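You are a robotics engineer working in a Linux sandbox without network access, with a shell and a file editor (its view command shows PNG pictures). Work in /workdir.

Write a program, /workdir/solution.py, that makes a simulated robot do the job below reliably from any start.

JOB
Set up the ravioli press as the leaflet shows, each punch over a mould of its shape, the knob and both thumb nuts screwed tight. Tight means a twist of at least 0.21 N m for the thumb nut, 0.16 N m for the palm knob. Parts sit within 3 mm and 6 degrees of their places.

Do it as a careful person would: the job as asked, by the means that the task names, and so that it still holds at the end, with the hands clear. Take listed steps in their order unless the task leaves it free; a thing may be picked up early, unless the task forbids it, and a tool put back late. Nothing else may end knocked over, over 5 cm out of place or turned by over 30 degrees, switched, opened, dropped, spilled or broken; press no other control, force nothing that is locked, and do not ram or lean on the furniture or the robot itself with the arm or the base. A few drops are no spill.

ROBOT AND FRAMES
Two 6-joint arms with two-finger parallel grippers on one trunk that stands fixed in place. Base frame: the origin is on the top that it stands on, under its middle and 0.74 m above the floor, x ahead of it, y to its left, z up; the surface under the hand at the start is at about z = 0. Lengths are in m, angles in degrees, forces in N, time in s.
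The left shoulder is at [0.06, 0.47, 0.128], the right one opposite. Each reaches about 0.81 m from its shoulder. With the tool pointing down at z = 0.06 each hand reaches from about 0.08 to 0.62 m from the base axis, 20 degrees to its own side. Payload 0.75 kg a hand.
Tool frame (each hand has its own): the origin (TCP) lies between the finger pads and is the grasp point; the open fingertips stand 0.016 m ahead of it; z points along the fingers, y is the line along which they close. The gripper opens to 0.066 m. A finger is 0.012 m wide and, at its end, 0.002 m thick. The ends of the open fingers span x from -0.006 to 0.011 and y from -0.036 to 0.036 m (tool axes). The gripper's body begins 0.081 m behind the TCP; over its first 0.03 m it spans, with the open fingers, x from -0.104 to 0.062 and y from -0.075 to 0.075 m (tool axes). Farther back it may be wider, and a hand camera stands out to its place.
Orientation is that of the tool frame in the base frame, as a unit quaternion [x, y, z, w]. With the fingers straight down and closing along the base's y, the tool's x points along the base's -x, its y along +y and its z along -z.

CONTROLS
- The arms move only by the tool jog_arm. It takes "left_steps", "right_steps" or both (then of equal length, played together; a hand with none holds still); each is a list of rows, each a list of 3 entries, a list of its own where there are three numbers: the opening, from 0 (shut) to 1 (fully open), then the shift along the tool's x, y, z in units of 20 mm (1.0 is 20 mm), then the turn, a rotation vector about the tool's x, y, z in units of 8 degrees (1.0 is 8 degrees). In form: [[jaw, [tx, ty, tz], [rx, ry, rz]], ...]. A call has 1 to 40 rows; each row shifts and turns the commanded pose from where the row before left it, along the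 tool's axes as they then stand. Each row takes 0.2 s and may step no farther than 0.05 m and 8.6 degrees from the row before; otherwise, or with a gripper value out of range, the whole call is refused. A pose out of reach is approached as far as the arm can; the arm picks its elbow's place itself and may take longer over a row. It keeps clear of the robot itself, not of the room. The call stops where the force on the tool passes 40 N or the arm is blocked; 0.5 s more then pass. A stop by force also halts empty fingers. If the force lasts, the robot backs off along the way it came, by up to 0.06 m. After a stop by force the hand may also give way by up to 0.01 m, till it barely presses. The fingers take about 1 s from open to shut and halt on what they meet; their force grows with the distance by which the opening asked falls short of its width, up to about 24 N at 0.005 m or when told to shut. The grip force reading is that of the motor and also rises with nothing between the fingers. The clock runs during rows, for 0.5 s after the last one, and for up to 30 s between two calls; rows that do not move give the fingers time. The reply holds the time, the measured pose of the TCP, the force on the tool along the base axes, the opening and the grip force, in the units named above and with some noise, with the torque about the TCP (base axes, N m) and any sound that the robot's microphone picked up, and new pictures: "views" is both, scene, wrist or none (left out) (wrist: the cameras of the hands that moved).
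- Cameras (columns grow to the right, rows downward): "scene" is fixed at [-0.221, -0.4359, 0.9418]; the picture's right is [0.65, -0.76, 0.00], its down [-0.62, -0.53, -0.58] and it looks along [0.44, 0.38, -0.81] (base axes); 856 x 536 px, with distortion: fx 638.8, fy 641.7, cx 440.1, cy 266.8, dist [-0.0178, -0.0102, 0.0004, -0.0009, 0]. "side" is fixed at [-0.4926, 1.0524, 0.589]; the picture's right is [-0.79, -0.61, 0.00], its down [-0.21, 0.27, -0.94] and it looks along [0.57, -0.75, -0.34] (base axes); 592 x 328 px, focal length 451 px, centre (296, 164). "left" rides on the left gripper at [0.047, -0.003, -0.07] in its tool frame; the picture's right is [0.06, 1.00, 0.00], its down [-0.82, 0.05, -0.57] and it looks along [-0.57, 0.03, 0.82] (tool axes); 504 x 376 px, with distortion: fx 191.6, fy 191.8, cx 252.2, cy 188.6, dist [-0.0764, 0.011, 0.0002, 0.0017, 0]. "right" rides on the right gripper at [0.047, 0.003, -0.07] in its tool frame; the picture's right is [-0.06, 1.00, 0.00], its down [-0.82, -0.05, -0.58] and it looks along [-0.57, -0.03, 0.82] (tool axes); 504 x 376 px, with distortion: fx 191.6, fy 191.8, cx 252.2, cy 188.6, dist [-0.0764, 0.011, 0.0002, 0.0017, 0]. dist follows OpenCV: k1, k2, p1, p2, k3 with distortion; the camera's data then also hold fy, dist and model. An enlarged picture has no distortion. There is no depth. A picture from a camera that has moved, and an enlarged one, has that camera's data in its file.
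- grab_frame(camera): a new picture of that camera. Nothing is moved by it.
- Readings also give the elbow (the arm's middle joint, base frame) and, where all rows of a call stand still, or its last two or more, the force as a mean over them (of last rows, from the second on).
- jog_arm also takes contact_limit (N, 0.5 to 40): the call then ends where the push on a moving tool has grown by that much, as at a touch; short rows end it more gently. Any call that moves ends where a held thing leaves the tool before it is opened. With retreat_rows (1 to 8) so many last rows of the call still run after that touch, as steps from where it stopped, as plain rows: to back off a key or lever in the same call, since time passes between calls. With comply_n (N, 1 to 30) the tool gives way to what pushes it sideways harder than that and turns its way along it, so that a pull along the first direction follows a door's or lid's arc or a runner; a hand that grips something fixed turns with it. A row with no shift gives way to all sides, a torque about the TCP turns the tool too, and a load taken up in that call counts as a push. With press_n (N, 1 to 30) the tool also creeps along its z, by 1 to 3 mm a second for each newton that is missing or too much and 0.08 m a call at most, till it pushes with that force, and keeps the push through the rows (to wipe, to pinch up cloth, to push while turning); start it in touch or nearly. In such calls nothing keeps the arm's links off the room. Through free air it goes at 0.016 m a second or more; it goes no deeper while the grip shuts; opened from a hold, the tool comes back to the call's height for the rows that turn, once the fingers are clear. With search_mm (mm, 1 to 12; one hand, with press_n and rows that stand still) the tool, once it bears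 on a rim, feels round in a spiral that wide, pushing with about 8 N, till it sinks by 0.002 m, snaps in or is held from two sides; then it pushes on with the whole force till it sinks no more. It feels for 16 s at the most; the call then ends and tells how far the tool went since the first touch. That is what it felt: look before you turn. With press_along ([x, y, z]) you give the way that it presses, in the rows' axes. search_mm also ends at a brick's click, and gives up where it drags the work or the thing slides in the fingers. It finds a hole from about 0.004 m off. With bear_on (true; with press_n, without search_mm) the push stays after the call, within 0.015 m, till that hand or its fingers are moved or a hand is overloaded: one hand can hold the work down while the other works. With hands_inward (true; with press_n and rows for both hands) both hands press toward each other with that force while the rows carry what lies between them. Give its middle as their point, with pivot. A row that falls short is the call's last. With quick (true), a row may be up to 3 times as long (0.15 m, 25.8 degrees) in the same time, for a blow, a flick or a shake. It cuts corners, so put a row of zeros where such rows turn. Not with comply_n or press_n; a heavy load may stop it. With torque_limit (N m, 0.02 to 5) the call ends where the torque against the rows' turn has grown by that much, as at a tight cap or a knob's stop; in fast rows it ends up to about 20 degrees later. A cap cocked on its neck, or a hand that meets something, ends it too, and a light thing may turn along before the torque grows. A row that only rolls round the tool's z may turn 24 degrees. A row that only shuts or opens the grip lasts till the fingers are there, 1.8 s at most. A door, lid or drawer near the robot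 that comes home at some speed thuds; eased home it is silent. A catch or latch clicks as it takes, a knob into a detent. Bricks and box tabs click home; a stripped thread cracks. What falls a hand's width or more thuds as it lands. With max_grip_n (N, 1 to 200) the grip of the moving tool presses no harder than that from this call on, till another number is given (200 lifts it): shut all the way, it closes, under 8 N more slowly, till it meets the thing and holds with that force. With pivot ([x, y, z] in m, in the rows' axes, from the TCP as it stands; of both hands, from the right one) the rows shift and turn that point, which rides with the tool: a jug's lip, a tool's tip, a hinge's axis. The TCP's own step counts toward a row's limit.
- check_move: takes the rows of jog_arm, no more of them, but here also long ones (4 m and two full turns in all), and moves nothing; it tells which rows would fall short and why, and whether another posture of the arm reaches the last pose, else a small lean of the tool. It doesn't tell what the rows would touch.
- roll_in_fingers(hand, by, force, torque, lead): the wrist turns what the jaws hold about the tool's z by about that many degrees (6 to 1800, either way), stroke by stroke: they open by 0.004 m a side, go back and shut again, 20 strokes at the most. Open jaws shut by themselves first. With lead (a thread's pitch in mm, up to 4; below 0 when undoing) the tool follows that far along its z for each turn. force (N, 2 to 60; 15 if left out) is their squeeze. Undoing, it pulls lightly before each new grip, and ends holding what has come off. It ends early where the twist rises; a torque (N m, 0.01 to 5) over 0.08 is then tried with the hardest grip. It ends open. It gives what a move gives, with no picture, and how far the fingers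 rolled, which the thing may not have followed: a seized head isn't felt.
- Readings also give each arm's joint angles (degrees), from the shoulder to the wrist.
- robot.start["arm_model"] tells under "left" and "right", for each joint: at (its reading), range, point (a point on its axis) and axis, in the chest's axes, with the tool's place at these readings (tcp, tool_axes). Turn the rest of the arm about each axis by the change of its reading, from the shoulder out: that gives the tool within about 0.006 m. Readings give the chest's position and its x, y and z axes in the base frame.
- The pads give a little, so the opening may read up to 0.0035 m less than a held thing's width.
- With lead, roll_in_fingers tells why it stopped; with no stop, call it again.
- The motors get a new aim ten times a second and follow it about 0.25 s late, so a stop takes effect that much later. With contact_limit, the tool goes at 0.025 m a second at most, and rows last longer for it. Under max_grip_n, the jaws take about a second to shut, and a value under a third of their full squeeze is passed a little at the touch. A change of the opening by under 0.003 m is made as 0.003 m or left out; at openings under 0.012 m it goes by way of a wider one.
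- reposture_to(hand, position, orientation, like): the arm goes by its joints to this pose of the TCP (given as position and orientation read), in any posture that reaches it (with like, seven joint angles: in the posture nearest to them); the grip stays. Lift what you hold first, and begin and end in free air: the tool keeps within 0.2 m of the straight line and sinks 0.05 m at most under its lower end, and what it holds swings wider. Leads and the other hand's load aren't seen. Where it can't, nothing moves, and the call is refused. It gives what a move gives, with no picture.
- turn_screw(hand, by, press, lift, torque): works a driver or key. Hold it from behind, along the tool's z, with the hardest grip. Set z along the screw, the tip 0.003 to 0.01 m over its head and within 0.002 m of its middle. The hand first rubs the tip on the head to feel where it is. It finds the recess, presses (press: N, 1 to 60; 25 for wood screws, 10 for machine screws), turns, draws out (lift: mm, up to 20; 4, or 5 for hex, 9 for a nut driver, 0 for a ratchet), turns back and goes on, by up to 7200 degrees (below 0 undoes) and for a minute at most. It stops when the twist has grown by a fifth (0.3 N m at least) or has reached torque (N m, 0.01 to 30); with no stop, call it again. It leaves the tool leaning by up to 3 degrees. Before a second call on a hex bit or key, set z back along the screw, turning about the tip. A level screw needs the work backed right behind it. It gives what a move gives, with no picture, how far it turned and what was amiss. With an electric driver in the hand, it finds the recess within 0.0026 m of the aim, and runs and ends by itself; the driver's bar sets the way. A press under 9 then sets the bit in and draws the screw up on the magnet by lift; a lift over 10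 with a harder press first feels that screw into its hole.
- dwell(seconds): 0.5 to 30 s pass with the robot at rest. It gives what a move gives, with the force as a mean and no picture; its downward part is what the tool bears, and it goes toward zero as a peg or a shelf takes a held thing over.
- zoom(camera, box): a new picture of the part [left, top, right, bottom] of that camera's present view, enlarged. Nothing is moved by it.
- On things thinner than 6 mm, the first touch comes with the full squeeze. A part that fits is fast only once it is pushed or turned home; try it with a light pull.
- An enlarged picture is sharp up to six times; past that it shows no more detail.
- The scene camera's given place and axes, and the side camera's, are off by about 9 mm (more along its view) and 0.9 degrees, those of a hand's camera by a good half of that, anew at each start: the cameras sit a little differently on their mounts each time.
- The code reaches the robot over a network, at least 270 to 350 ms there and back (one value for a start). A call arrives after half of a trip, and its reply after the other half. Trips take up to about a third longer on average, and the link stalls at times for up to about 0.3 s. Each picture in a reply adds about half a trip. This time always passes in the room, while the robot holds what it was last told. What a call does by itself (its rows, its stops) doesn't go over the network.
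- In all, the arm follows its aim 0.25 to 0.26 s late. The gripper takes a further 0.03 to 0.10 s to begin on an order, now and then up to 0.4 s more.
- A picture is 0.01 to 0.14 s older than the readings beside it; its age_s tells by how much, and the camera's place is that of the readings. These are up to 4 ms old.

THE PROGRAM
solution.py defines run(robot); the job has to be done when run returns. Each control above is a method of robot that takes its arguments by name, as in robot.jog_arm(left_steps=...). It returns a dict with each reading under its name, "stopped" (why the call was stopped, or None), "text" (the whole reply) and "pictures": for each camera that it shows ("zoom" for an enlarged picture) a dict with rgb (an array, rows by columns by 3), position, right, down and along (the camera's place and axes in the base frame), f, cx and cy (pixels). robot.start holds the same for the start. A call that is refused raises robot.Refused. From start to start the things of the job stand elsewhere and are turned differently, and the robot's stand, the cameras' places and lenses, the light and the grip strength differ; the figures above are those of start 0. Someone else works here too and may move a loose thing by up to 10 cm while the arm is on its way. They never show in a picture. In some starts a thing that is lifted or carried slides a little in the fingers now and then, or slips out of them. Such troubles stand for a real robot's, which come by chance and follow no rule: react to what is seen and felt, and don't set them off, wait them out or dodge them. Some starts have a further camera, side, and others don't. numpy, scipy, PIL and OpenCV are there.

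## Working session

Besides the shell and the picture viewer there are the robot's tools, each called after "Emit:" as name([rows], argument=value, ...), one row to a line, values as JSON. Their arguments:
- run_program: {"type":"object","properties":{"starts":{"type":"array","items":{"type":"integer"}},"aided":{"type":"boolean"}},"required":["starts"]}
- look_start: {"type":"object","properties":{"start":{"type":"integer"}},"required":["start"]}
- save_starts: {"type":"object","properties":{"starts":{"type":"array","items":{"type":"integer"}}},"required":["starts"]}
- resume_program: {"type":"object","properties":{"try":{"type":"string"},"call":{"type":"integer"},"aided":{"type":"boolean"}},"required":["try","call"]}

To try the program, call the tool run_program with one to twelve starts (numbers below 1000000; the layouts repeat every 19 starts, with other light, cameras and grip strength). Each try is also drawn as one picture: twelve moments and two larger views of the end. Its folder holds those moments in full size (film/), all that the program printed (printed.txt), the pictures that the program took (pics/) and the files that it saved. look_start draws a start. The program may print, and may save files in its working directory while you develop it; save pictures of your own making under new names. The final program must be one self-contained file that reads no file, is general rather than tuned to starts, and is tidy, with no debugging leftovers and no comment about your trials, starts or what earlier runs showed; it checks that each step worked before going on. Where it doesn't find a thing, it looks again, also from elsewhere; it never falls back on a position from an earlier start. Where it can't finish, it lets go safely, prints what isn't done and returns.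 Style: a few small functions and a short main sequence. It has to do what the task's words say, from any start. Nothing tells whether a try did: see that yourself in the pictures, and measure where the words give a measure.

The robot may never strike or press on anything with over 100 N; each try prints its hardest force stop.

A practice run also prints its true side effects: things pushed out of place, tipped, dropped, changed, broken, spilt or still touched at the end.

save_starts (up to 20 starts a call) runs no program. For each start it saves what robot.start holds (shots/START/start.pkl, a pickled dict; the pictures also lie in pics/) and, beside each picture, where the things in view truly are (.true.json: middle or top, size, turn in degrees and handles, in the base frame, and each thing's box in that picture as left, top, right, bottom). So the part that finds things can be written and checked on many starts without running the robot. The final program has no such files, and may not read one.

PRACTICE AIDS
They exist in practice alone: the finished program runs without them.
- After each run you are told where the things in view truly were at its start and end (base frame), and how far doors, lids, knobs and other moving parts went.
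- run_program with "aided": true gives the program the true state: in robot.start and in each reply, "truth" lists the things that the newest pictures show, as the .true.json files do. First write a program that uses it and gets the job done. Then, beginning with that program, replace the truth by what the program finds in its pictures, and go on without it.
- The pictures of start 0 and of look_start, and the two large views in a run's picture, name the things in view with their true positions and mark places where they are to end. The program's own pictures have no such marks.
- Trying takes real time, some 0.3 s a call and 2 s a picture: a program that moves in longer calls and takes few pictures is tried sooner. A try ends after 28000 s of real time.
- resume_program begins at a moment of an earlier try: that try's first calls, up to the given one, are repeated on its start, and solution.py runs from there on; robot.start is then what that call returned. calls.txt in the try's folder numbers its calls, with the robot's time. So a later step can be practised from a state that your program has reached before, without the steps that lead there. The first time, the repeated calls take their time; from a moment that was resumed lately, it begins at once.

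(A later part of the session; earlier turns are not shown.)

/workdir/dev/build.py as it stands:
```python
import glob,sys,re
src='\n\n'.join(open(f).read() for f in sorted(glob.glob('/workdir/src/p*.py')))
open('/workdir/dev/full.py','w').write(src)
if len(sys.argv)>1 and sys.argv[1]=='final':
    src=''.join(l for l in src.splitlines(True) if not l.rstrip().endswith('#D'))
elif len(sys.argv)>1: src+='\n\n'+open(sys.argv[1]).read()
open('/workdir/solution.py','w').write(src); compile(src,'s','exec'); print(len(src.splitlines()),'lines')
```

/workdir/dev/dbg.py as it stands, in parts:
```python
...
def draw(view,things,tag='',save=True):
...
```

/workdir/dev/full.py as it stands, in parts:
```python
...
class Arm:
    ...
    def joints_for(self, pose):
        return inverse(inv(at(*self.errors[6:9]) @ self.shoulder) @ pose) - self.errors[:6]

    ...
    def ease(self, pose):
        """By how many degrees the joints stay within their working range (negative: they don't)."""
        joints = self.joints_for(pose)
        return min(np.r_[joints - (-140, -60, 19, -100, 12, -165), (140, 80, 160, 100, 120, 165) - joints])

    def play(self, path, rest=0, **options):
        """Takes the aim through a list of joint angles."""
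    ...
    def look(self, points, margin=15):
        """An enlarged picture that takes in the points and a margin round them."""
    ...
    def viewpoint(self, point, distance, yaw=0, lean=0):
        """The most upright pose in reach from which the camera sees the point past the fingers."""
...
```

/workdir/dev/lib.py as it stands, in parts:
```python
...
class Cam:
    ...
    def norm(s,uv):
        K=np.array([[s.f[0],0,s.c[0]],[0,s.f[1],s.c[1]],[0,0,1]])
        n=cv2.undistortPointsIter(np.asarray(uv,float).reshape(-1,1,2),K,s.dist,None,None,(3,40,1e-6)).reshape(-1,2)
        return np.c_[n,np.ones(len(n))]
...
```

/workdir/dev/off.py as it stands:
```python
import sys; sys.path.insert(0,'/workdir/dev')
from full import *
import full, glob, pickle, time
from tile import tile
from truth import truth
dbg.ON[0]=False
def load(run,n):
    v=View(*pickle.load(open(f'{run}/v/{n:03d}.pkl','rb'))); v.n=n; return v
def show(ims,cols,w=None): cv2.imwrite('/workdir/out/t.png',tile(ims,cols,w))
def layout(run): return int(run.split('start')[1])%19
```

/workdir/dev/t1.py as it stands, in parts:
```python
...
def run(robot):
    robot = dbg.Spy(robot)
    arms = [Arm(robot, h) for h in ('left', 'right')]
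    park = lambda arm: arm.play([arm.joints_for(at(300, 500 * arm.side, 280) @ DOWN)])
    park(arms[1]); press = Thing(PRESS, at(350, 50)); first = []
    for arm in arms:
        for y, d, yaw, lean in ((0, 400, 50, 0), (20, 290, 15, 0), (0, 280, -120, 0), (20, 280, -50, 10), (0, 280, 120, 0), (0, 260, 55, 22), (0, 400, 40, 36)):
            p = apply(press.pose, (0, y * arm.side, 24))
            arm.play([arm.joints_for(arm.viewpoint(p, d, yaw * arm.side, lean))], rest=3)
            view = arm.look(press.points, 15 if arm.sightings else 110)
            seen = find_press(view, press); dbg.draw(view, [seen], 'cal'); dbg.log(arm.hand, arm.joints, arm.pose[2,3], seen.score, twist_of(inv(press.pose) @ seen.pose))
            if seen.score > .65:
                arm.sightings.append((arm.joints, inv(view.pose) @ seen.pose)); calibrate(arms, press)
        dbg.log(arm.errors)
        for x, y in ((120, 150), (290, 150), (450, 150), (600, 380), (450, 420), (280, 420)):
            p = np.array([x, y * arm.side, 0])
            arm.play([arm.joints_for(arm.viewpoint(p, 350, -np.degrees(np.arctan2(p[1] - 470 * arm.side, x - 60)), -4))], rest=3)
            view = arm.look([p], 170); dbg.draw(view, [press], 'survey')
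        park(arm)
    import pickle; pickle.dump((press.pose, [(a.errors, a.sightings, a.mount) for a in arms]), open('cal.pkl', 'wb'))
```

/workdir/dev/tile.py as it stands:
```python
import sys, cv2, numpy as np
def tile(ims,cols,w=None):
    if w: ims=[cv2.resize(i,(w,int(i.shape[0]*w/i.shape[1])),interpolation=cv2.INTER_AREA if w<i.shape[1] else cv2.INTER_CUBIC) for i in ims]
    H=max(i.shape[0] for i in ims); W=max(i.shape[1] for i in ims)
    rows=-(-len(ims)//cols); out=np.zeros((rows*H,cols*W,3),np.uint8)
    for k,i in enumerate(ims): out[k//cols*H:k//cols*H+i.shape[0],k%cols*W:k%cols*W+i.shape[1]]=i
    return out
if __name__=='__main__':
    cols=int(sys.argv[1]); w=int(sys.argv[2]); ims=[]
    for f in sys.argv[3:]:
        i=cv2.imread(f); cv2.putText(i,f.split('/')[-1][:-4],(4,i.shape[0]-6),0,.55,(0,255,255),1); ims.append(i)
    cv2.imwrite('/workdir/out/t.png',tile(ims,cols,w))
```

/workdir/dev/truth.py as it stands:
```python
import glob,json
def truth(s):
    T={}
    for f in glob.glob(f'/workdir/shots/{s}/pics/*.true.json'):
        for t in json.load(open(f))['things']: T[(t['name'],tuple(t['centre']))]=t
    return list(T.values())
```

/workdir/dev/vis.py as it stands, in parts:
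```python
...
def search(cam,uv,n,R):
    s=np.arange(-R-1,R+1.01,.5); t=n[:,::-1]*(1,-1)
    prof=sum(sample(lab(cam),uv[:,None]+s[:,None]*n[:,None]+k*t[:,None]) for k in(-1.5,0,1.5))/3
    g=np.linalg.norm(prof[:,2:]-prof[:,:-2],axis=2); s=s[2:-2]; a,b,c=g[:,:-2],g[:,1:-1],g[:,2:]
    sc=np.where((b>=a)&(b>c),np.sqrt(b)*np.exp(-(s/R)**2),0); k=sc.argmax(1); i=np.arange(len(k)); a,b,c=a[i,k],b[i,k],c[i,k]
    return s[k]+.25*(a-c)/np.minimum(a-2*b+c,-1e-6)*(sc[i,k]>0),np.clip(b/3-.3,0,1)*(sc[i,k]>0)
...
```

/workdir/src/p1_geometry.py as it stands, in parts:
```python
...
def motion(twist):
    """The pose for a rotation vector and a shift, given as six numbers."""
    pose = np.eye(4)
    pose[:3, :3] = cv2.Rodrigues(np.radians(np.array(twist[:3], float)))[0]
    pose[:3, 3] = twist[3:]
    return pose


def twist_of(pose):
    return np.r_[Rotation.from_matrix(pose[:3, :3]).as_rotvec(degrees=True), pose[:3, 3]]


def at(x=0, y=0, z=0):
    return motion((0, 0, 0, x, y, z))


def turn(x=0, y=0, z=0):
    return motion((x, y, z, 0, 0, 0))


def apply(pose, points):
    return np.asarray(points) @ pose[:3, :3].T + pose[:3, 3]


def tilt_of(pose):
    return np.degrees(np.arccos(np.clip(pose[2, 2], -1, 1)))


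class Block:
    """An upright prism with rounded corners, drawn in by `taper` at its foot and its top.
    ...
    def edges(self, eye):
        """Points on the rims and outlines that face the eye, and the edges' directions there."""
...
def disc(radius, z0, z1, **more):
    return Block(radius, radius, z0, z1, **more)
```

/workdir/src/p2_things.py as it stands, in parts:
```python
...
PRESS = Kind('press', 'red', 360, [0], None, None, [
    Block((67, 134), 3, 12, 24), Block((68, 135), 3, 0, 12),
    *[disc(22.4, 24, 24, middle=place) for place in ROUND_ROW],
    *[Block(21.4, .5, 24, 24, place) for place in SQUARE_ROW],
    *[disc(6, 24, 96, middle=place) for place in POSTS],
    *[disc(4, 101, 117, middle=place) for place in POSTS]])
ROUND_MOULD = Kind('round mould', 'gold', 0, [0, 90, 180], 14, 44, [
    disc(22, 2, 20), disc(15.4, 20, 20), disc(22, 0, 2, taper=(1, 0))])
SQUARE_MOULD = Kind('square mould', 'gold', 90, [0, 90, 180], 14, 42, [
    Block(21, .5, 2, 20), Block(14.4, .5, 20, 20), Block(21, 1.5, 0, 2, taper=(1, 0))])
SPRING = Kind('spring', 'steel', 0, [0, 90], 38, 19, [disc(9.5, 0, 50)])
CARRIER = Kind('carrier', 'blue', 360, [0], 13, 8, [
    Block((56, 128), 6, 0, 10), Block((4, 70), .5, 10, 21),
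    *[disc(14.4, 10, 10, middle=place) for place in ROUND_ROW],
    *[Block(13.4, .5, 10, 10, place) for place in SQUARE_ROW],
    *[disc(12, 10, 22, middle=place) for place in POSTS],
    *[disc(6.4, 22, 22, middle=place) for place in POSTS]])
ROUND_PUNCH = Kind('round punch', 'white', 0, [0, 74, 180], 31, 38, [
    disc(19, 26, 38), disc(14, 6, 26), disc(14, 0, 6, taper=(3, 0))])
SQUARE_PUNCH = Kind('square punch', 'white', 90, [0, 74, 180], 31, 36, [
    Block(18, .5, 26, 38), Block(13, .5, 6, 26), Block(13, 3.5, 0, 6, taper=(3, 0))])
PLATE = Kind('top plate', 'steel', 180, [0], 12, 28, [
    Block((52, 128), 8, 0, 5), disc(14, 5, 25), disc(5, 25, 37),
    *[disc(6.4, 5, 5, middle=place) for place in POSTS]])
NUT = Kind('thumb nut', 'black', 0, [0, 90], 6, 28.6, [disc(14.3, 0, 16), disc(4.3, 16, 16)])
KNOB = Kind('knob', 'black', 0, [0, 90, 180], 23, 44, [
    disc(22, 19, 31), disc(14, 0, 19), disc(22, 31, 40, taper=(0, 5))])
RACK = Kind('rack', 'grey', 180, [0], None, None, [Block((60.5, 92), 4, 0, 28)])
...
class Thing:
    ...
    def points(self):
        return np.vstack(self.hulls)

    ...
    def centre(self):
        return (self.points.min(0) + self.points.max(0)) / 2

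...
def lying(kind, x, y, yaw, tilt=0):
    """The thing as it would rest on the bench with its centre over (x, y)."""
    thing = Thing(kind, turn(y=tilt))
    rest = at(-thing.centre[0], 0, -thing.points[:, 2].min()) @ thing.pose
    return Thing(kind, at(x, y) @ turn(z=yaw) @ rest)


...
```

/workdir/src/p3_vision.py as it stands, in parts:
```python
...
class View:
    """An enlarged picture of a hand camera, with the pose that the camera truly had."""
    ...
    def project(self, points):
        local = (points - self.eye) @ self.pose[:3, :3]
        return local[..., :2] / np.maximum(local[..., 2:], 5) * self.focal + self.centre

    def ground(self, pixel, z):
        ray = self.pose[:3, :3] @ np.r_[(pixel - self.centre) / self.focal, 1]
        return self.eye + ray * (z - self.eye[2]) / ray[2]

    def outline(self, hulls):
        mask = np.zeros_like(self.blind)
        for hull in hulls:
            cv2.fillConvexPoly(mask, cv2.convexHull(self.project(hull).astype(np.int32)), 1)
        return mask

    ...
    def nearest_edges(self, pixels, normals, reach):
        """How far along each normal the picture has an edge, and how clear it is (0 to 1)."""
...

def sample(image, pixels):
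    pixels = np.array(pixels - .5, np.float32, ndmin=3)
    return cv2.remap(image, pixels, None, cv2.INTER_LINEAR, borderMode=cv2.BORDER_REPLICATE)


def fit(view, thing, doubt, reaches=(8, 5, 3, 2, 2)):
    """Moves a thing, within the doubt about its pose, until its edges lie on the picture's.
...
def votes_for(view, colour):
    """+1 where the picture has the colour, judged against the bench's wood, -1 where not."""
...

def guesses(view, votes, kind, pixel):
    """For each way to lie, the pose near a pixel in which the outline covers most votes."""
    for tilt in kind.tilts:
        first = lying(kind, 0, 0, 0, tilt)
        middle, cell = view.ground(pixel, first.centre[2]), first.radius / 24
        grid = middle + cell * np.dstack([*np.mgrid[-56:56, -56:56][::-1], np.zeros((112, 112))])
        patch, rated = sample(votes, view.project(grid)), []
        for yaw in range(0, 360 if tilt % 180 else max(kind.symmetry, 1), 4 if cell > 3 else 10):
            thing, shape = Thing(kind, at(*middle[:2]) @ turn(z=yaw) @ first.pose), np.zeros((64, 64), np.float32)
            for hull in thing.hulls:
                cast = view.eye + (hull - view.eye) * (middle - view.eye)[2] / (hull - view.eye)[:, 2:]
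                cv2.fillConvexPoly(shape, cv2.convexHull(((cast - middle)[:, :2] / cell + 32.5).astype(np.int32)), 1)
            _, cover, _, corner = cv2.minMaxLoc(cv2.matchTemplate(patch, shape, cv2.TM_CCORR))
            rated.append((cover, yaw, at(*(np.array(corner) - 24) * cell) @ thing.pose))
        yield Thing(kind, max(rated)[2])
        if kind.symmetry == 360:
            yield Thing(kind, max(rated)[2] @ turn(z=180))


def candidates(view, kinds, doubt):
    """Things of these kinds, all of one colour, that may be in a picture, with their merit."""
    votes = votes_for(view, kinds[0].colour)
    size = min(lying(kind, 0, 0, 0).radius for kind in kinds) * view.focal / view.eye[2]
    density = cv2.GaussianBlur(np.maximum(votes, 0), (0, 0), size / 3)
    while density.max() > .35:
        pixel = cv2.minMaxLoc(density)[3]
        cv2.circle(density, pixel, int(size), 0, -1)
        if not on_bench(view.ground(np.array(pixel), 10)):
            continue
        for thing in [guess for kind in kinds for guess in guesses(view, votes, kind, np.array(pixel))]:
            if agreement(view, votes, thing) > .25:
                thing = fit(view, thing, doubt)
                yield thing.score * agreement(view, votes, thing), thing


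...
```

```bash
cd /workdir/dev; cat > fixv.py <<'E'
from off import *
import re
for run in sorted(glob.glob('../runs/010_*')):
    P=pickle.load(open(run+'/cal.pkl','rb'))[0]
    l=[x for x in open(run+'/log.txt') if x.startswith('[15 ') and 'cal' in x][-1]; x,y,a=map(float,re.search(r'cal \[(.*?)\]',l).group(1).split())
    for n in range(1,14):
        f=f'{run}/v/{n:03d}.pkl'; pic,pose,cov=pickle.load(open(f,'rb')); E=P@inv(at(x,y)@turn(z=a)); pickle.dump((pic,E@pose,[apply(E,c) for c in cov]),open(f,'wb'))
E
python fixv.py; rm fixv.py; OMP_NUM_THREADS=1 python -c "
import cProfile,pstats,rec
cProfile.run('print(rec.one(\"../runs/010_start57\"))','/tmp/p'); pstats.Stats('/tmp/p').sort_stats('cumtime').print_stats(22)" | cut -c1-400 | grep -v '^$'
```

```text
../runs/010_start57 40s
 |car 71 |kno 80 |rac 83 |roumou 79 70 68 |roupun 90 |spr 77 56 33(370,138 t89) 31(172,-11 t90) 30(375,-126 t90) 27(203,611 t90) |squmou 74 74 61(145,-182 t179) |squpun 85 84 64 55(426,-183 t74) 34(487,-372 t0) 33(486,-327 t0) |thunut 83 80 33(189,-35 t90) 30(747,-512 t89) |toppla 91 25(435,-262 t0) |tra 76 MISSED [('round punch', array([ 422., -179.,   16.])), ('round punch', array([ 153., -366.,
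Sun Jan  3 00:42:35 2027    /tmp/p
         11404143 function calls (11352907 primitive calls) in 40.093 seconds
   Ordered by: cumulative time
   List reduced from 334 to 22 due to restriction <22>
   ncalls  tottime  percall  cumtime  percall filename:lineno(function)
        1    0.000    0.000   40.093   40.093 {built-in method builtins.exec}
        1    0.001    0.001   40.093   40.093 <string>:1(<module>)
        1    0.005    0.005   40.092   40.092 /workdir/dev/rec.py:3(one)
        8    0.020    0.003   39.619    4.952 /workdir/dev/full.py:359(recognise)
     1645    0.040    0.000   39.585    0.024 /workdir/dev/full.py:334(candidates)
     2609    1.329    0.001   21.727    0.008 /workdir/dev/full.py:315(guesses)
    30545   17.046    0.001   17.046    0.001 {matchTemplate}
     1549    1.255    0.001   13.559    0.009 /workdir/dev/full.py:269(fit)
     7829    0.165    0.000    7.651    0.001 /workdir/dev/full.py:178(edges)
    18816    0.930    0.000    4.614    0.000 /workdir/dev/full.py:94(hides)
    18816    1.015    0.000    3.385    0.000 /workdir/dev/full.py:75(distance)
   225577    3.192    0.000    3.192    0.000 {method 'reduce' of 'numpy.ufunc' objects}
     3433    0.763    0.000    2.696    0.001 /workdir/dev/full.py:350(agreement)
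    21520    0.679    0.000    2.566    0.000 /workdir/dev/full.py:82(edges)
     7745    0.795    0.000    2.278    0.000 /workdir/dev/full.py:249(nearest_edges)
    41035    0.019    0.000    1.512    0.000 {method 'max' of 'numpy.ndarray' objects}
    76672    1.153    0.000    1.153    0.000 /workdir/dev/full.py:231(project)
     7745    0.054    0.000    1.048    0.000 {built-in method builtins.sum}
   118282    0.290    0.000    1.048    0.000 /workdir/dev/full.py:24(motion)
```

```bash
cd /workdir && python - <<'E'
s=open('dev/t1.py').read()
a=s.index("        for x, y in ((120"); 
s=s[:a]+'''        park(arm)
    import pickle, os
    old = '../010_' + os.getcwd().split('_')[-1]
    E = press.pose @ inv(pickle.load(open(old + '/cal.pkl', 'rb'))[0]); out = []
    K = {k.name: k for k in globals().values() if isinstance(k, Kind)}
    T = [Thing(K[n], E @ p) for n, p, m in pickle.load(open(old + '/found.pkl', 'rb')) if m > .525 and n != 'tray']
    for arm in arms:
        for t in T:
            if (t.centre[1] - 10) * arm.side < 0: continue
            for d, yaw, lean in ((200 + t.radius / 2, 0, 0), (290, 10, 30)):
                pose = arm.viewpoint(t.centre, d, yaw, lean)
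                if arm.ease(pose) < 5 or pose[2, 3] < 135 or arm.joints_for(pose)[2] > 135: continue
                arm.play([arm.joints_for(at(z=40) @ arm.pose), arm.joints_for(at(z=40) @ pose), arm.joints_for(pose)], rest=3)
                view = arm.look(t.points); f = fit(view, t, (1, 1, 5, 10, 10, 2), (12, 8, 5, 3, 2)); dbg.draw(view, [f], 'close'); out.append((view.n, t.kind.name, f.pose))
        park(arm)
    pickle.dump(out, open('close.pkl', 'wb'))
    pickle.dump((press.pose, [(a.errors, a.sightings, a.mount) for a in arms]), open('cal.pkl', 'wb'))
'''
open('dev/t2.py','w').write(s)
f='src/p3_vision.py'; s=open(f).read()
s=s.replace("first.radius / 24","first.radius / 15").replace("np.mgrid[-56:56, -56:56][::-1], np.zeros((112, 112))","np.mgrid[-32:32, -32:32][::-1], np.zeros((64, 64))").replace("np.zeros((64, 64), np.float32)","np.zeros((40, 40), np.float32)").replace("/ cell + 32.5","/ cell + 20.5").replace("np.array(corner) - 24","np.array(corner) - 12")
open(f,'w').write(s)
E
python dev/build.py dev/t2.py; cd dev;  OMP_NUM_THREADS=1 python rec.py '010_start5[78]' '010_start7*'
```

```text
547 lines
../runs/010_start57 29s
 |kno 80 |rac 83 |roumou 78 70 67 |roupun 89 |spr 78 56 32(376,-126 t90) 26(200,611 t90) 26(372,614 t90) 25(370,155 t0) |squmou 74(288,-387 t179) 74 63(145,-182 t179) |squpun 85 72 64 56(426,-183 t74) 34(487,-372 t0) 33(486,-327 t0) 29(209,328 t0) |thunut 83 80 37(190,-36 t90) 26(474,174 t90) |toppla 91 |tra 57 MISSED [('round punch', array([ 422., -179.,   16.])), ('round punch', array([ 153., -366.,   19.])), ('carrier', array([185., 280.,  11.]))]
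../runs/010_start58 29s
 |car 78 |kno 79 |rac 92 |roumou 79 75 75 |roupun 91 79 50 |spr 46(534,297 t90) 43(509,143 t89) 39(408,-625 t89) 31(535,226 t89) 27(257,-620 t90) |squmou 86 76 65 |squpun 92 89 31(562,-527 t73) 26(407,-172 t0) 26(490,-229 t0) |thunut 88 83 40(148,242 t90) 35(337,-612 t89) 28(601,-593 t89) 27(498,146 t90) |toppla 84 |tra 92 MISSED [('square punch', array([137., -81.,  19.])), ('spring', array([146., 238.,  25.])), ('spring', array([489., 144.,  25.]))]
../runs/010_start74 29s
 |kno 48(326,-157 t0) |rac 89 |roumou 76 73 67(129,-236 t179) |roupun 92 90 68 |spr 74 44 42(537,-649 t90) 33(377,130 t89) 30(375,-134 t90) 26(184,607 t89) 26(367,605 t90) |squmou 77 74 65 |squpun 83 75 67 35(483,-381 t0) |thunut 90 89 32(244,146 t90) 29(476,-211 t89) 28(509,1 t90) |toppla 87 |tra 72 MISSED [('carrier', array([167., 323.,  11.]))]
../runs/010_start75 28s
 |car 35(239,354 t0) |kno 66 |rac 79 |roumou 79 68 65(333,-238 t179) |roupun 87 73 70 |spr 75 34(381,145 t0) 34(380,-135 t90) 33(656,-622 t90) 26(195,605 t89) |squmou 70 66(256,85 t179) 63 |squpun 83 77 72 36(488,-382 t0) 32(488,-341 t0) |thunut 84 81 44(194,49 t89) 41(749,-522 t89) 32(244,184 t89) 28(199,65 t0) |toppla 88 |tra 71 MISSED [('carrier', array([242., 360.,  11.])), ('spring', array([186.,  51.,  25.]))]
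```

Emit:
run_program(starts=[57,75])

```text
start 57: the program crashed; ended at 4 s after 3 calls; force stops 0; side effects: none; picture: runs/011_start57/film.png
truly, at the start (base frame, m): round mould middle [0.262, -0.076, 0.01], turned -132.0 degrees; round punch middle [0.477, -0.188, 0.019], turned -117.0 degrees; round mould middle [0.076, -0.264, 0.01], turned -51.0 degrees; round punch middle [0.424, -0.185, 0.016], turned -11.0 degrees; round mould middle [0.16, -0.27, 0.01], turned 100.0 degrees; round punch middle [0.152, -0.368, 0.019], turned -117.0 degrees; square mould middle [0.145, -0.184, 0.01], turned 97.0 degrees; square punch middle [0.495, -0.08, 0.019], turned -165.0 degrees; square mould middle [0.585, -0.318, 0.01], turned -22.0 degrees; square punch middle [0.528, -0.255, 0.019], turned 3.0 degrees; square mould middle [0.287, -0.392, 0.01], turned 119.0 degrees; square punch middle [0.352, -0.264, 0.019], turned 42.0 degrees; punch carrier middle [0.194, 0.277, 0.011], turned -168.0 degrees; top plate middle [0.514, 0.37, 0.019], turned 88.0 degrees; coil spring middle [0.48, 0.166, 0.025], turned 175.0 degrees; coil spring middle [0.187, -0.031, 0.025], turned 147.0 degrees
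truly, at the end (base frame, m): round mould middle [0.262, -0.076, 0.01], turned -132.0 degrees; round punch middle [0.477, -0.188, 0.019], turned -117.0 degrees; round mould middle [0.076, -0.264, 0.01], turned -51.0 degrees; round punch middle [0.424, -0.185, 0.016], turned -11.0 degrees; round mould middle [0.16, -0.27, 0.01], turned 100.0 degrees; round punch middle [0.152, -0.368, 0.019], turned -117.0 degrees; square mould middle [0.145, -0.184, 0.01], turned 97.0 degrees; square punch middle [0.495, -0.08, 0.019], turned -165.0 degrees; square mould middle [0.585, -0.318, 0.01], turned -22.0 degrees; square punch middle [0.528, -0.255, 0.019], turned 3.0 degrees; square mould middle [0.287, -0.392, 0.01], turned 119.0 degrees; square punch middle [0.352, -0.264, 0.019], turned 42.0 degrees; punch carrier middle [0.194, 0.277, 0.011], turned -168.0 degrees; top plate middle [0.514, 0.37, 0.019], turned 88.0 degrees; coil spring middle [0.48, 0.166, 0.025], turned 175.0 degrees; coil spring middle [0.187, -0.031, 0.025], turned 147.0 degrees
Traceback (most recent call last):
  File "solution.py", line 527, in run
    seen = find_press(view, press); dbg.draw(view, [seen], 'cal'); dbg.log(arm.hand, arm.joints, arm.pose[2,3], seen.score, twist_of(inv(press.pose) @ seen.pose))
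  File "solution.py", line 498, in find_press
    mask = colours(view)['red'] & (view.blind == 0)
           ^^^^^^^
NameError: name 'colours' is not defined

start 75: the program crashed; ended at 7 s after 3 calls; force stops 0; side effects: none; picture: runs/011_start75/film.png
truly, at the start (base frame, m): round mould middle [0.33, -0.235, 0.01], turned -130.0 degrees; round punch middle [0.071, -0.283, 0.019], turned 6.0 degrees; round mould middle [0.165, -0.335, 0.01], turned 123.0 degrees; round punch middle [0.557, -0.373, 0.019], turned 16.0 degrees; round mould middle [0.335, -0.408, 0.01], turned -73.0 degrees; round punch middle [0.294, -0.073, 0.019], turned 12.0 degrees; square mould middle [0.251, 0.088, 0.01], turned 21.0 degrees; square punch middle [0.322, -0.16, 0.019], turned -48.0 degrees; square mould middle [0.106, -0.185, 0.01], turned 135.0 degrees; square punch middle [0.499, -0.174, 0.019], turned 11.0 degrees; square mould middle [0.26, -0.354, 0.01], turned -110.0 degrees; square punch middle [0.607, -0.254, 0.019], turned -28.0 degrees; punch carrier middle [0.238, 0.363, 0.011], turned -119.0 degrees; top plate middle [0.56, 0.398, 0.019], turned -47.0 degrees; coil spring middle [0.232, 0.184, 0.025], turned 101.0 degrees; coil spring middle [0.183, 0.054, 0.025], turned 100.0 degrees
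truly, at the end (base frame, m): round mould middle [0.33, -0.235, 0.01], turned -130.0 degrees; round punch middle [0.071, -0.283, 0.019], turned 6.0 degrees; round mould middle [0.165, -0.335, 0.01], turned 123.0 degrees; round punch middle [0.557, -0.373, 0.019], turned 16.0 degrees; round mould middle [0.335, -0.408, 0.01], turned -73.0 degrees; round punch middle [0.294, -0.073, 0.019], turned 12.0 degrees; square mould middle [0.251, 0.088, 0.01], turned 21.0 degrees; square punch middle [0.322, -0.16, 0.019], turned -48.0 degrees; square mould middle [0.106, -0.185, 0.01], turned 135.0 degrees; square punch middle [0.499, -0.174, 0.019], turned 11.0 degrees; square mould middle [0.26, -0.354, 0.01], turned -110.0 degrees; square punch middle [0.607, -0.254, 0.019], turned -28.0 degrees; punch carrier middle [0.238, 0.363, 0.011], turned -119.0 degrees; top plate middle [0.56, 0.398, 0.019], turned -47.0 degrees; coil spring middle [0.232, 0.184, 0.025], turned 101.0 degrees; coil spring middle [0.183, 0.054, 0.025], turned 100.0 degrees
Traceback (most recent call last):
  File "solution.py", line 527, in run
    seen = find_press(view, press); dbg.draw(view, [seen], 'cal'); dbg.log(arm.hand, arm.joints, arm.pose[2,3], seen.score, twist_of(inv(press.pose) @ seen.pose))
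  File "solution.py", line 498, in find_press
    mask = colours(view)['red'] & (view.blind == 0)
           ^^^^^^^
NameError: name 'colours' is not defined
```

```bash
cd /workdir && python dev/tile.py 7 285 runs/011_start57/d/*close.jpg
```

```text
[ WARN:0@0.006] global loadsave.cpp:275 findDecoder imread_('runs/011_start57/d/*close.jpg'): can't open/read file: check file path/integrity
Traceback (most recent call last):
  File "/workdir/dev/tile.py", line 11, in <module>
    i=cv2.imread(f); cv2.putText(i,f.split('/')[-1][:-4],(4,i.shape[0]-6),0,.55,(0,255,255),1); ims.append(i)
                                                            ^^^^^^^
AttributeError: 'NoneType' object has no attribute 'shape'
```

View /workdir/out/t.png

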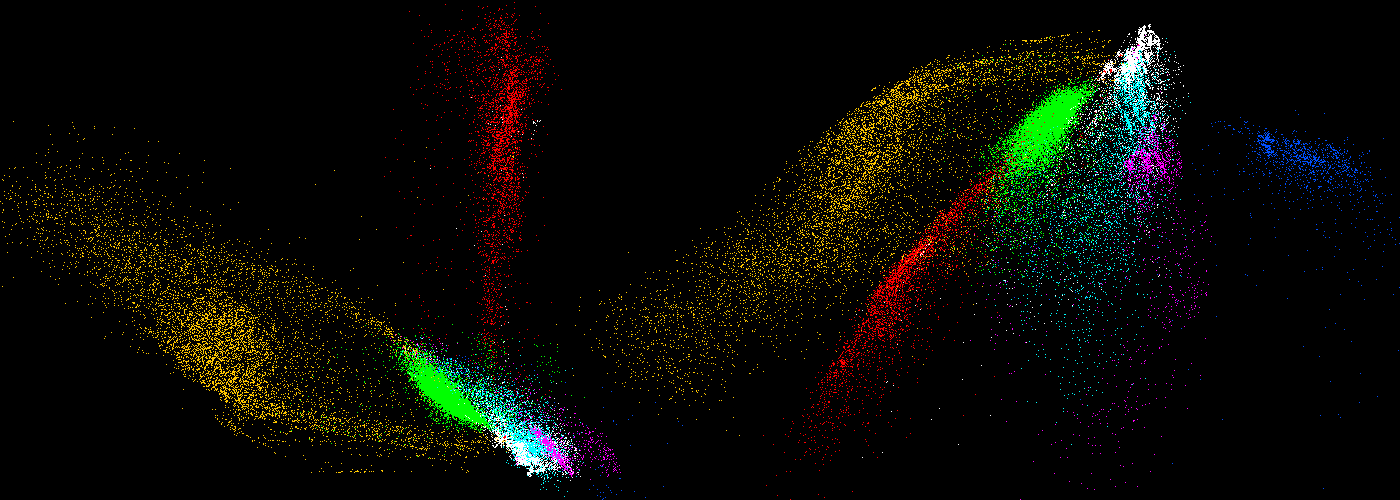

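```bash
cd /workdir && cat >> dev/build.py <<'E'
import symtable,builtins
top=symtable.symtable(src,'s','exec'); known={s.get_name() for s in top.get_symbols() if s.is_assigned() or s.is_imported()}|set(dir(builtins)); used=set()
def walk(t):
    for s in t.get_symbols():
        if s.is_global() and s.is_referenced():
            used.add(s.get_name())
            if s.get_name() not in known: print('UNDEFINED',t.get_name(),s.get_name())
    for c in t.get_children(): walk(c)
walk(top)
if sys.argv[1:]==['final']: print('unused',known-used-set(dir(builtins)))
E
python - <<'E'
s=open('dev/t2.py').read()
s=s.replace("mask = colours(view)['red'] & (view.blind == 0)","mask = votes_for(view, 'red') > 0")
open('dev/t2.py','w').write(s)
f='src/p3_vision.py'; s=open(f).read()
a=s.index('def guesses'); b=s.index('def candidates')
s=s[:a]+'''def guesses(view, votes, kind, pixel):
    """For each way to lie, the pose near a pixel in which the outline covers most votes."""
    for tilt in kind.tilts:
        first = lying(kind, 0, 0, 0, tilt)
        middle, half = view.ground(pixel, first.centre[2]), 40 if first.radius > 50 else 20
        cell = 1.3 * first.radius / half
        grid = middle + cell * np.mgrid[-2 * half:2 * half, -2 * half:2 * half, :1].T[0]
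        patch, rated = sample(votes, view.project(grid)), []
        for yaw in range(0, 360 if tilt % 180 else max(kind.symmetry, 1), 4 if half > 20 else 12):
            thing = Thing(kind, at(*middle[:2]) @ turn(z=yaw) @ first.pose)
            shape = np.zeros((2 * half, 2 * half), np.float32)
            for rays in (hull - view.eye for hull in thing.hulls):
                cast = (view.eye - middle) + rays * (middle - view.eye)[2] / rays[:, 2:]
                fill(shape, cast[:, :2] / cell + half + .5)
            _, cover, _, corner = cv2.minMaxLoc(cv2.matchTemplate(patch, shape, cv2.TM_CCORR))
            rated.append((cover, yaw, at(*np.subtract(corner, half) * cell) @ thing.pose))
        yield Thing(kind, max(rated)[2])
        if kind.symmetry == 360:
            yield Thing(kind, max(rated)[2] @ turn(z=180))


'''+s[b:]
s=s.replace("            cv2.fillConvexPoly(mask, cv2.convexHull(self.project(hull).astype(np.int32)), 1)","            fill(mask, self.project(hull))")
s=s.replace("def sample(",'''def fill(mask, pixels):
    cv2.fillConvexPoly(mask, cv2.convexHull(pixels.astype(np.int32)), 1)


def sample(''')
open(f,'w').write(s)
E
python dev/build.py dev/t2.py; cd dev;  OMP_NUM_THREADS=1 python rec.py '010_start57' '010_start75' | cut -c1-100
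```

```text
553 lines
../runs/010_start57 20s
 |car 71 |kno 80 |rac 83 |roumou 79 70(161,-269 t179) 68 |roupun 89 |spr 77 56 33(373,138 t89) 28(37
../runs/010_start75 20s
 |car 73 |kno 66 |rac 85 |roumou 79 68 65(333,-238 t179) |roupun 87 73 70 |spr 75 34(381,145 t0) 33(
```

Emit:
run_program(starts=[57,75])

```text
start 57: the program ran to its end; ended at 226 s after 101 calls; force stops 0; side effects: none; picture: runs/012_start57/film.png
truly, at the start (base frame, m): round mould middle [0.262, -0.076, 0.01], turned -132.0 degrees; round punch middle [0.477, -0.188, 0.019], turned -117.0 degrees; round mould middle [0.076, -0.264, 0.01], turned -51.0 degrees; round punch middle [0.424, -0.185, 0.016], turned -11.0 degrees; round mould middle [0.16, -0.27, 0.01], turned 100.0 degrees; round punch middle [0.152, -0.368, 0.019], turned -117.0 degrees; square mould middle [0.145, -0.184, 0.01], turned 97.0 degrees; square punch middle [0.495, -0.08, 0.019], turned -165.0 degrees; square mould middle [0.585, -0.318, 0.01], turned -22.0 degrees; square punch middle [0.528, -0.255, 0.019], turned 3.0 degrees; square mould middle [0.287, -0.392, 0.01], turned 119.0 degrees; square punch middle [0.352, -0.264, 0.019], turned 42.0 degrees; punch carrier middle [0.194, 0.277, 0.011], turned -168.0 degrees; top plate middle [0.514, 0.37, 0.019], turned 88.0 degrees; coil spring middle [0.48, 0.166, 0.025], turned 175.0 degrees; coil spring middle [0.187, -0.031, 0.025], turned 147.0 degrees
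truly, at the end (base frame, m): round mould middle [0.262, -0.076, 0.01], turned -132.0 degrees; round punch middle [0.477, -0.188, 0.019], turned -117.0 degrees; round mould middle [0.076, -0.264, 0.01], turned -51.0 degrees; round punch middle [0.424, -0.185, 0.016], turned -11.0 degrees; round mould middle [0.16, -0.27, 0.01], turned 100.0 degrees; round punch middle [0.152, -0.368, 0.019], turned -117.0 degrees; square mould middle [0.145, -0.184, 0.01], turned 97.0 degrees; square punch middle [0.495, -0.08, 0.019], turned -165.0 degrees; square mould middle [0.585, -0.318, 0.01], turned -22.0 degrees; square punch middle [0.528, -0.255, 0.019], turned 3.0 degrees; square mould middle [0.287, -0.392, 0.01], turned 119.0 degrees; square punch middle [0.352, -0.264, 0.019], turned 42.0 degrees; punch carrier middle [0.194, 0.277, 0.011], turned -168.0 degrees; top plate middle [0.514, 0.37, 0.019], turned 88.0 degrees; coil spring middle [0.48, 0.166, 0.025], turned 175.0 degrees; coil spring middle [0.187, -0.031, 0.025], turned 147.0 degrees

start 75: the program ran to its end; ended at 218 s after 101 calls; force stops 0; side effects: none; picture: runs/012_start75/film.png
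truly, at the start (base frame, m): round mould middle [0.33, -0.235, 0.01], turned -130.0 degrees; round punch middle [0.071, -0.283, 0.019], turned 6.0 degrees; round mould middle [0.165, -0.335, 0.01], turned 123.0 degrees; round punch middle [0.557, -0.373, 0.019], turned 16.0 degrees; round mould middle [0.335, -0.408, 0.01], turned -73.0 degrees; round punch middle [0.294, -0.073, 0.019], turned 12.0 degrees; square mould middle [0.251, 0.088, 0.01], turned 21.0 degrees; square punch middle [0.322, -0.16, 0.019], turned -48.0 degrees; square mould middle [0.106, -0.185, 0.01], turned 135.0 degrees; square punch middle [0.499, -0.174, 0.019], turned 11.0 degrees; square mould middle [0.26, -0.354, 0.01], turned -110.0 degrees; square punch middle [0.607, -0.254, 0.019], turned -28.0 degrees; punch carrier middle [0.238, 0.363, 0.011], turned -119.0 degrees; top plate middle [0.56, 0.398, 0.019], turned -47.0 degrees; coil spring middle [0.232, 0.184, 0.025], turned 101.0 degrees; coil spring middle [0.183, 0.054, 0.025], turned 100.0 degrees
truly, at the end (base frame, m): round mould middle [0.33, -0.235, 0.01], turned -130.0 degrees; round punch middle [0.071, -0.283, 0.019], turned 6.0 degrees; round mould middle [0.165, -0.335, 0.01], turned 123.0 degrees; round punch middle [0.557, -0.373, 0.019], turned 16.0 degrees; round mould middle [0.335, -0.408, 0.01], turned -73.0 degrees; round punch middle [0.294, -0.073, 0.019], turned 12.0 degrees; square mould middle [0.251, 0.088, 0.01], turned 21.0 degrees; square punch middle [0.322, -0.16, 0.019], turned -48.0 degrees; square mould middle [0.106, -0.185, 0.01], turned 135.0 degrees; square punch middle [0.499, -0.174, 0.019], turned 11.0 degrees; square mould middle [0.26, -0.354, 0.01], turned -110.0 degrees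; square punch middle [0.607, -0.254, 0.019], turned -28.0 degrees; punch carrier middle [0.238, 0.363, 0.011], turned -119.0 degrees; top plate middle [0.56, 0.398, 0.019], turned -47.0 degrees; coil spring middle [0.232, 0.184, 0.025], turned 101.0 degrees; coil spring middle [0.183, 0.054, 0.025], turned 100.0 degrees
```

```bash
cd /workdir && python dev/tile.py 7 285 runs/012_start57/d/*close.jpg
```

```text
(no output)
```

View /workdir/out/t.png

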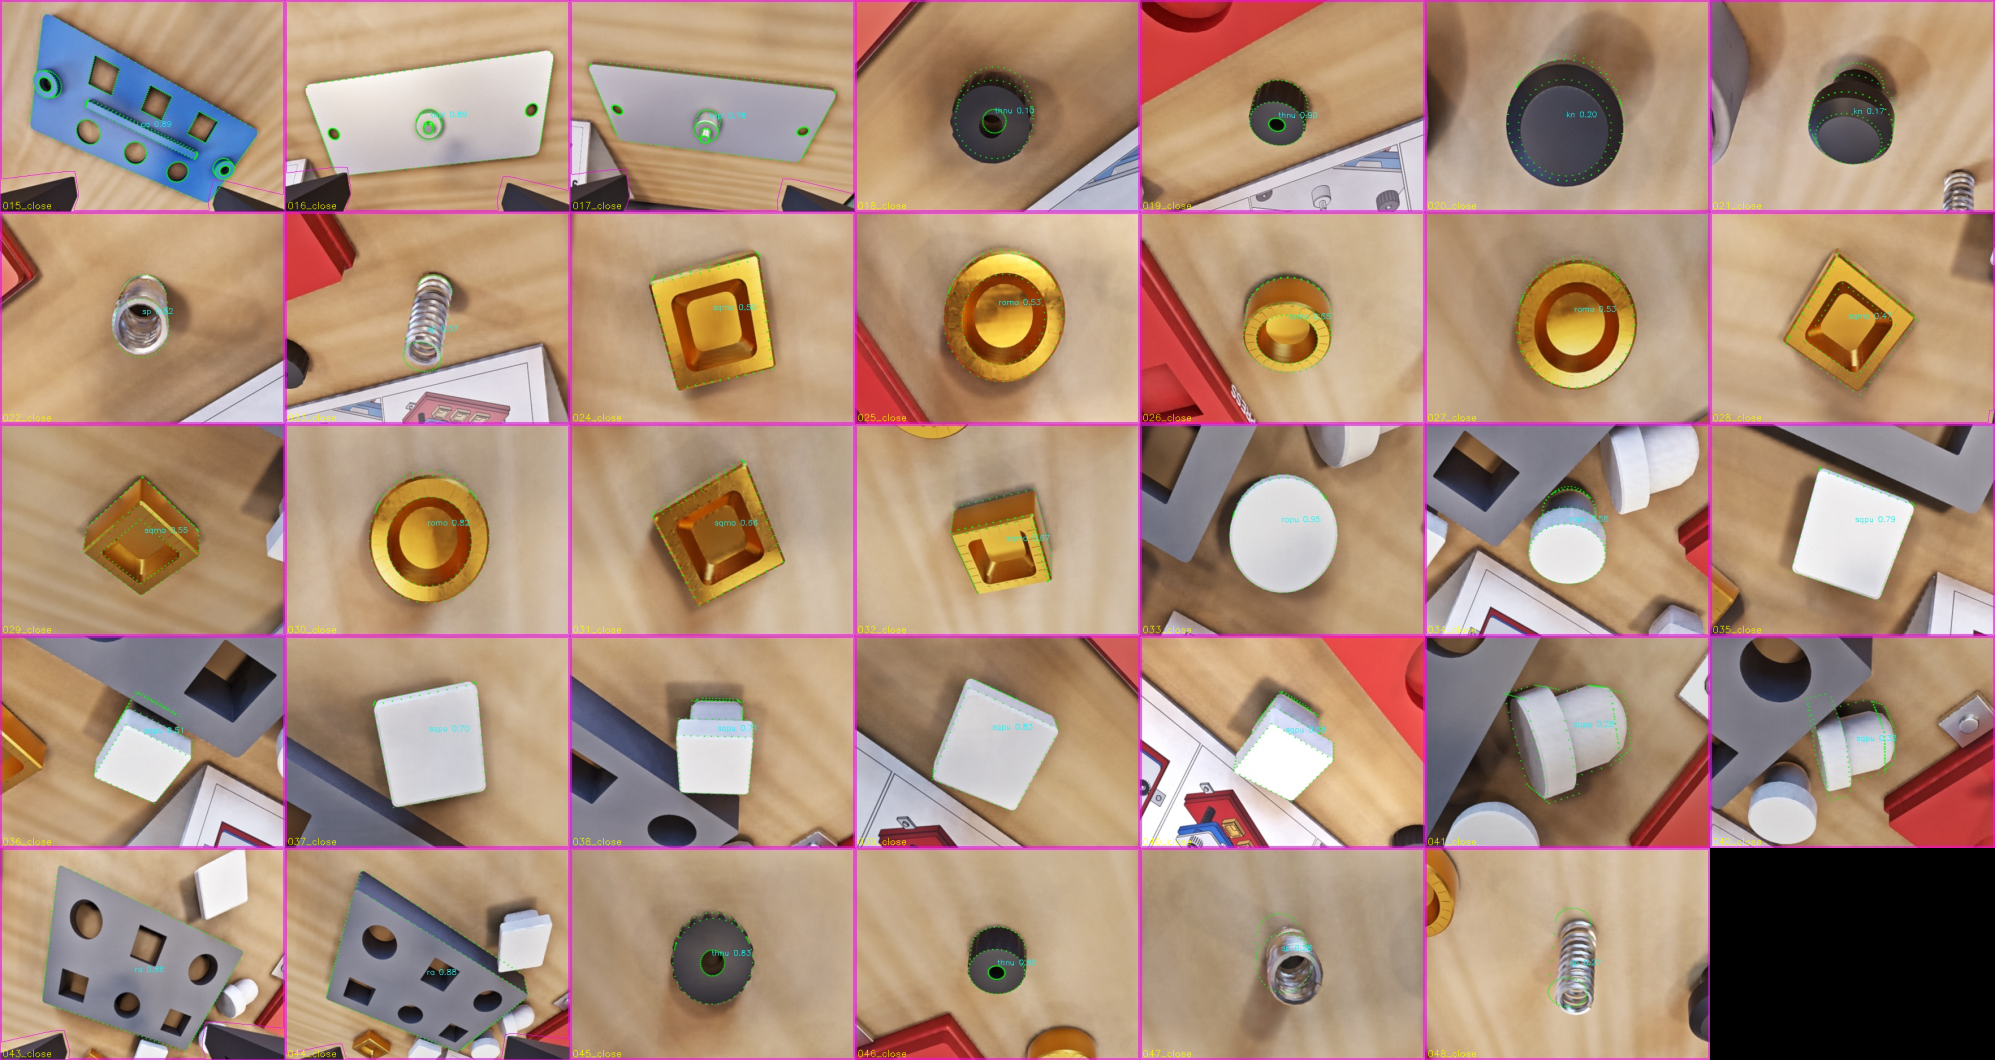

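```bash
cd /workdir/dev && cat > dims.py <<'E'
from off import *
def small(run,n,t):
    pic,pose,cov=pickle.load(open(f'{run}/v/{n:03d}.pkl','rb')); k=min(1,norm(pose[:3,3]-t[:3,3])/pic['f']/.35)
    pic=dict(rgb=cv2.resize(pic['rgb'],None,fx=k,fy=k,interpolation=cv2.INTER_AREA),f=pic['f']*k,cx=pic['cx']*k,cy=pic['cy']*k)
    v=View(pic,pose,cov); v.n=n; return v
M={
'round mould':(ROUND_MOULD,lambda a,b,c:[disc(22,a,20),disc(b,20,20),disc(22,0,a,taper=(c,0))],[2,15.4,1]),
'square mould':(SQUARE_MOULD,lambda a,b,c,r,r2:[Block(21,r,a,20),Block(b,r2,20,20),Block(21,r,0,a,taper=(c,0))],[2,14.4,1,2,4]),
'round punch':(ROUND_PUNCH,lambda h,r,a,c:[disc(19,h,38),disc(r,a,h),disc(r,0,a,taper=(c,0))],[26,14,6,3]),
'square punch':(SQUARE_PUNCH,lambda h,r,a,c,r1,r2:[Block(18,r1,h,38),Block(r,r2,a,h),Block(r,4,0,a,taper=(c,0))],[26,13,6,3,2,2]),
'thumb nut':(NUT,lambda r,h,a:[disc(r,0,h),disc(a,h,h)],[14.3,16,4.3]),
'knob':(KNOB,lambda r,a,b,c,n,t:[disc(r,a,b),disc(n,0,a),disc(r,b,c,taper=(0,t))],[22,19,31,40,14,5]),
'spring':(SPRING,lambda r,h,a:[disc(r,0,h),disc(a,h,h)],[9.5,50,7]),
'top plate':(PLATE,lambda r,t,b,h,s,o,y:[Block((52,128),r,0,t),disc(b,t,h),disc(s,h,37),*[disc(o,t,t,middle=(0,k*y)) for k in(1,-1)]],[8,5,14,25,5,6.4,113]),
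'carrier':(CARRIER,lambda r,t,a,b,c,o,q,u,w,y,px,py:[Block((56,128),r,0,t),Block((a,b),.5,t,c),*[disc(o,t,t,middle=(px,k*py)) for k in(-1,0,1)],*[Block(q,.5,t,t,(-px,k*py)) for k in(-1,0,1)],*[d for k in(1,-1) for d in(disc(u,t,22,middle=(0,k*y)),disc(w,22,22,middle=(0,k*y)))]],[6,10,4,70,21,14.4,13.4,12,6.4,113,31,62]),
'rack':(RACK,lambda a,b,r,h:[Block((a,b),r,0,h)],[60.5,92,4,28]),
'press':(PRESS,lambda a,b,r,c,d,s,o,q,px,py,y,pr,ph,tr,th:[Block((a,b),r,s,24),Block((c,d),r,0,s),*[disc(o,24,24,middle=(px,k*py)) for k in(-1,0,1)],*[Block(q,.5,24,24,(-px,k*py)) for k in(-1,0,1)],*[d for k in(1,-1) for d in(disc(pr,24,ph,middle=(0,k*y)),disc(tr,101,th,middle=(0,k*y)))]],[67,134,3,68,135,12,22.4,21.4,31,62,113,6,96,4,117])}
ims=[]
for name in sys.argv[1:] or M:
    kind,fn,x=M[name]; x=np.array(x,float); x0=x.copy(); D=[]
    if name=='press':
        for run in glob.glob('../runs/010_start[67][0-4]'):
            P=pickle.load(open(run+'/cal.pkl','rb'))[0]; D+=[[load(run,n),Thing(kind,P)] for n in (5,6,7,18,19,20)]
    for run in glob.glob('../runs/012_*'):
        for n,k,p in pickle.load(open(run+'/close.pkl','rb')):
            if 60<tilt_of(p)<80: k='round punch'
            if k!=name: continue
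            v=small(run,n,p); kk=kind._replace(tilts=[74] if 60<tilt_of(p)<80 else [0])
            t=max((fit(v,g,(2,2,5,10,10,2),(12,8,5,3,2)) for g in guesses(v,votes_for(v,kind.colour),kk,v.project(Thing(kind,p).centre))),key=lambda t:t.score); D.append([v,t])
    doubt=np.array((.5,.5,5,10,10,1.)); s0=np.mean([t.score for v,t in D])
    for it in range(5):
        H=np.eye(len(x))*2; g=-(x-x0)*2; F=[]
        for v,t0 in D:
            t=fit(v,Thing(kind._replace(blocks=fn(*x)),t0.pose),doubt,(6,4,3,2)); F.append(t); P,d=t.edges(v.eye); U=v.project(P); N=(v.project(P+d/100)-U)[:,::-1]*(1,-1); N/=norm(N,axis=1)[:,None]
            o,w=v.nearest_edges(U,N,5 if it<3 else 3); w=w*(sample(v.blind,U)[0]==0)/(1+(o/(2 if it<3 else 1))**2)**2
            J=[((v.project(Thing(kind._replace(blocks=fn(*(x+e*1e-5))),t.pose).edges(v.eye)[0])-U)*N).sum(1)*1e5 for e in np.eye(len(x))]
            J+=[((v.project(apply(at(*t.centre)@motion(e/1000)@at(*-t.centre),P))-U)*N).sum(1)*1000 for e in np.diag(doubt)]
            J=np.array(J); A=(J*w)@J.T; b=(J*w)@o; m=len(x); mv=twist_of(at(*-t0.centre)@t.pose@inv(t0.pose)@at(*t0.centre))/doubt; S=A[:m,m:]@inv(A[m:,m:]+np.eye(6)); H+=A[:m,:m]-S@A[m:,:m]; g+=b[:m]-S@(b[m:]-mv)
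        x=x+np.linalg.solve(H,g)
    print(name,x,'%.2f'%s0,np.array([t.score for t in F]),'z',np.array([t.points[:,2].min() for t in F]).round(1))
    for (v,_),t in list(zip(D,F))[-3:]:
        im=dbg.draw(v,[t]); ims.append(im)
show(ims,6,330)
E
OMP_NUM_THREADS=1 python dims.py
```

```text
round mould [ 2.5  15.5   1.73] 0.71 [0.59 0.55 0.75 0.97 0.75 0.82 0.73 0.77 0.78] z [-3.9 -3.7 -0.5  0.1 -0.1 -0.2 -0.7 -1.3 -1.3]
square mould [ 2.25 14.78  1.59  1.64  4.02] 0.67 [1.   0.71 0.98 0.61 0.69 0.66 0.59 0.51 0.86 0.67] z [ 1.  -2.2 -0.7 -3.1 -5.1 -4.2 -4.8 -3.6 -0.7 -3.6]
round punch [26.44 13.74  6.09  4.03] 0.66 [0.95 0.61 0.9  0.85 0.61 0.97 0.79 0.44 0.05] z [ 0.5 -0.3  1.4  1.4 -0.1  1.6 -0.6 -2.8 -0. ]
square punch [26.7  12.8   6.23  4.56  1.91  0.85] 0.67 [0.86 0.92 0.84 0.94 0.95 0.41 0.97 0.66 0.92 0.83 0.95 0.55] z [ 0.1 -1.5  1.4  1.6  1.1 -0.8  2.  -0.2  1.2  1.2  1.1 -0.7]
thumb nut [14.36 15.95  4.3 ] 0.83 [0.79 0.86 0.8  0.9  0.82 0.92 0.81 0.85] z [ 1.2  0.6  0.3  0.5  0.6 -0.7 -0.2 -0.7]
knob [22.   19.25 31.23 37.45 13.86  5.92] 0.70 [0.94 0.9  0.98 0.94] z [0.9 0.5 1.8 0.3]
spring [ 9.41 49.73  7.12] 0.63 [0.6  0.57 0.81 0.24 0.62 0.65] z [-0.7 -0.4  0.6  0.  -0.7 -1.1]
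top plate [  8.51   5.08  13.59  23.93   4.37   6.22 112.86] 0.87 [0.97 0.92 0.95 0.86] z [ 3.8  2.4  0.4 -0. ]
carrier [  6.56   9.53   3.67  69.53  20.08  14.14  13.24  11.92   6.15 112.89  30.94  61.95] 0.91 [0.97 0.96] z [3.6 0.6]
rack [60.3  92.37  3.62 27.61] 0.92 [1.   0.98 1.   0.94] z [ 0.4  1.1 -0.1  0.9]
press [ 66.97 133.84   3.2   67.5  135.08  10.04  22.24  21.37  30.95  61.85 112.83   5.95  96.44   3.71 117.34] 0.00 [0.94 0.85 0.78 0.88 0.86 0.78 0.93 0.83 0.77 0.88 0.87 0.83 0.93 0.9  0.85 0.91 0.87 0.83 0.87 0.84 0.8  0.91 0.82 0.79] z [ 0.1 -0.9 -0.1 -0.6 -0.  -0.5  0.1 -0.1  0.3 -0.8 -0.3 -1.3 -0.1 -0.9 -0.2 -0.3 -1.2 -0.2 -0.6 -0.8 -0.8  0.4  0.   0.8]
```

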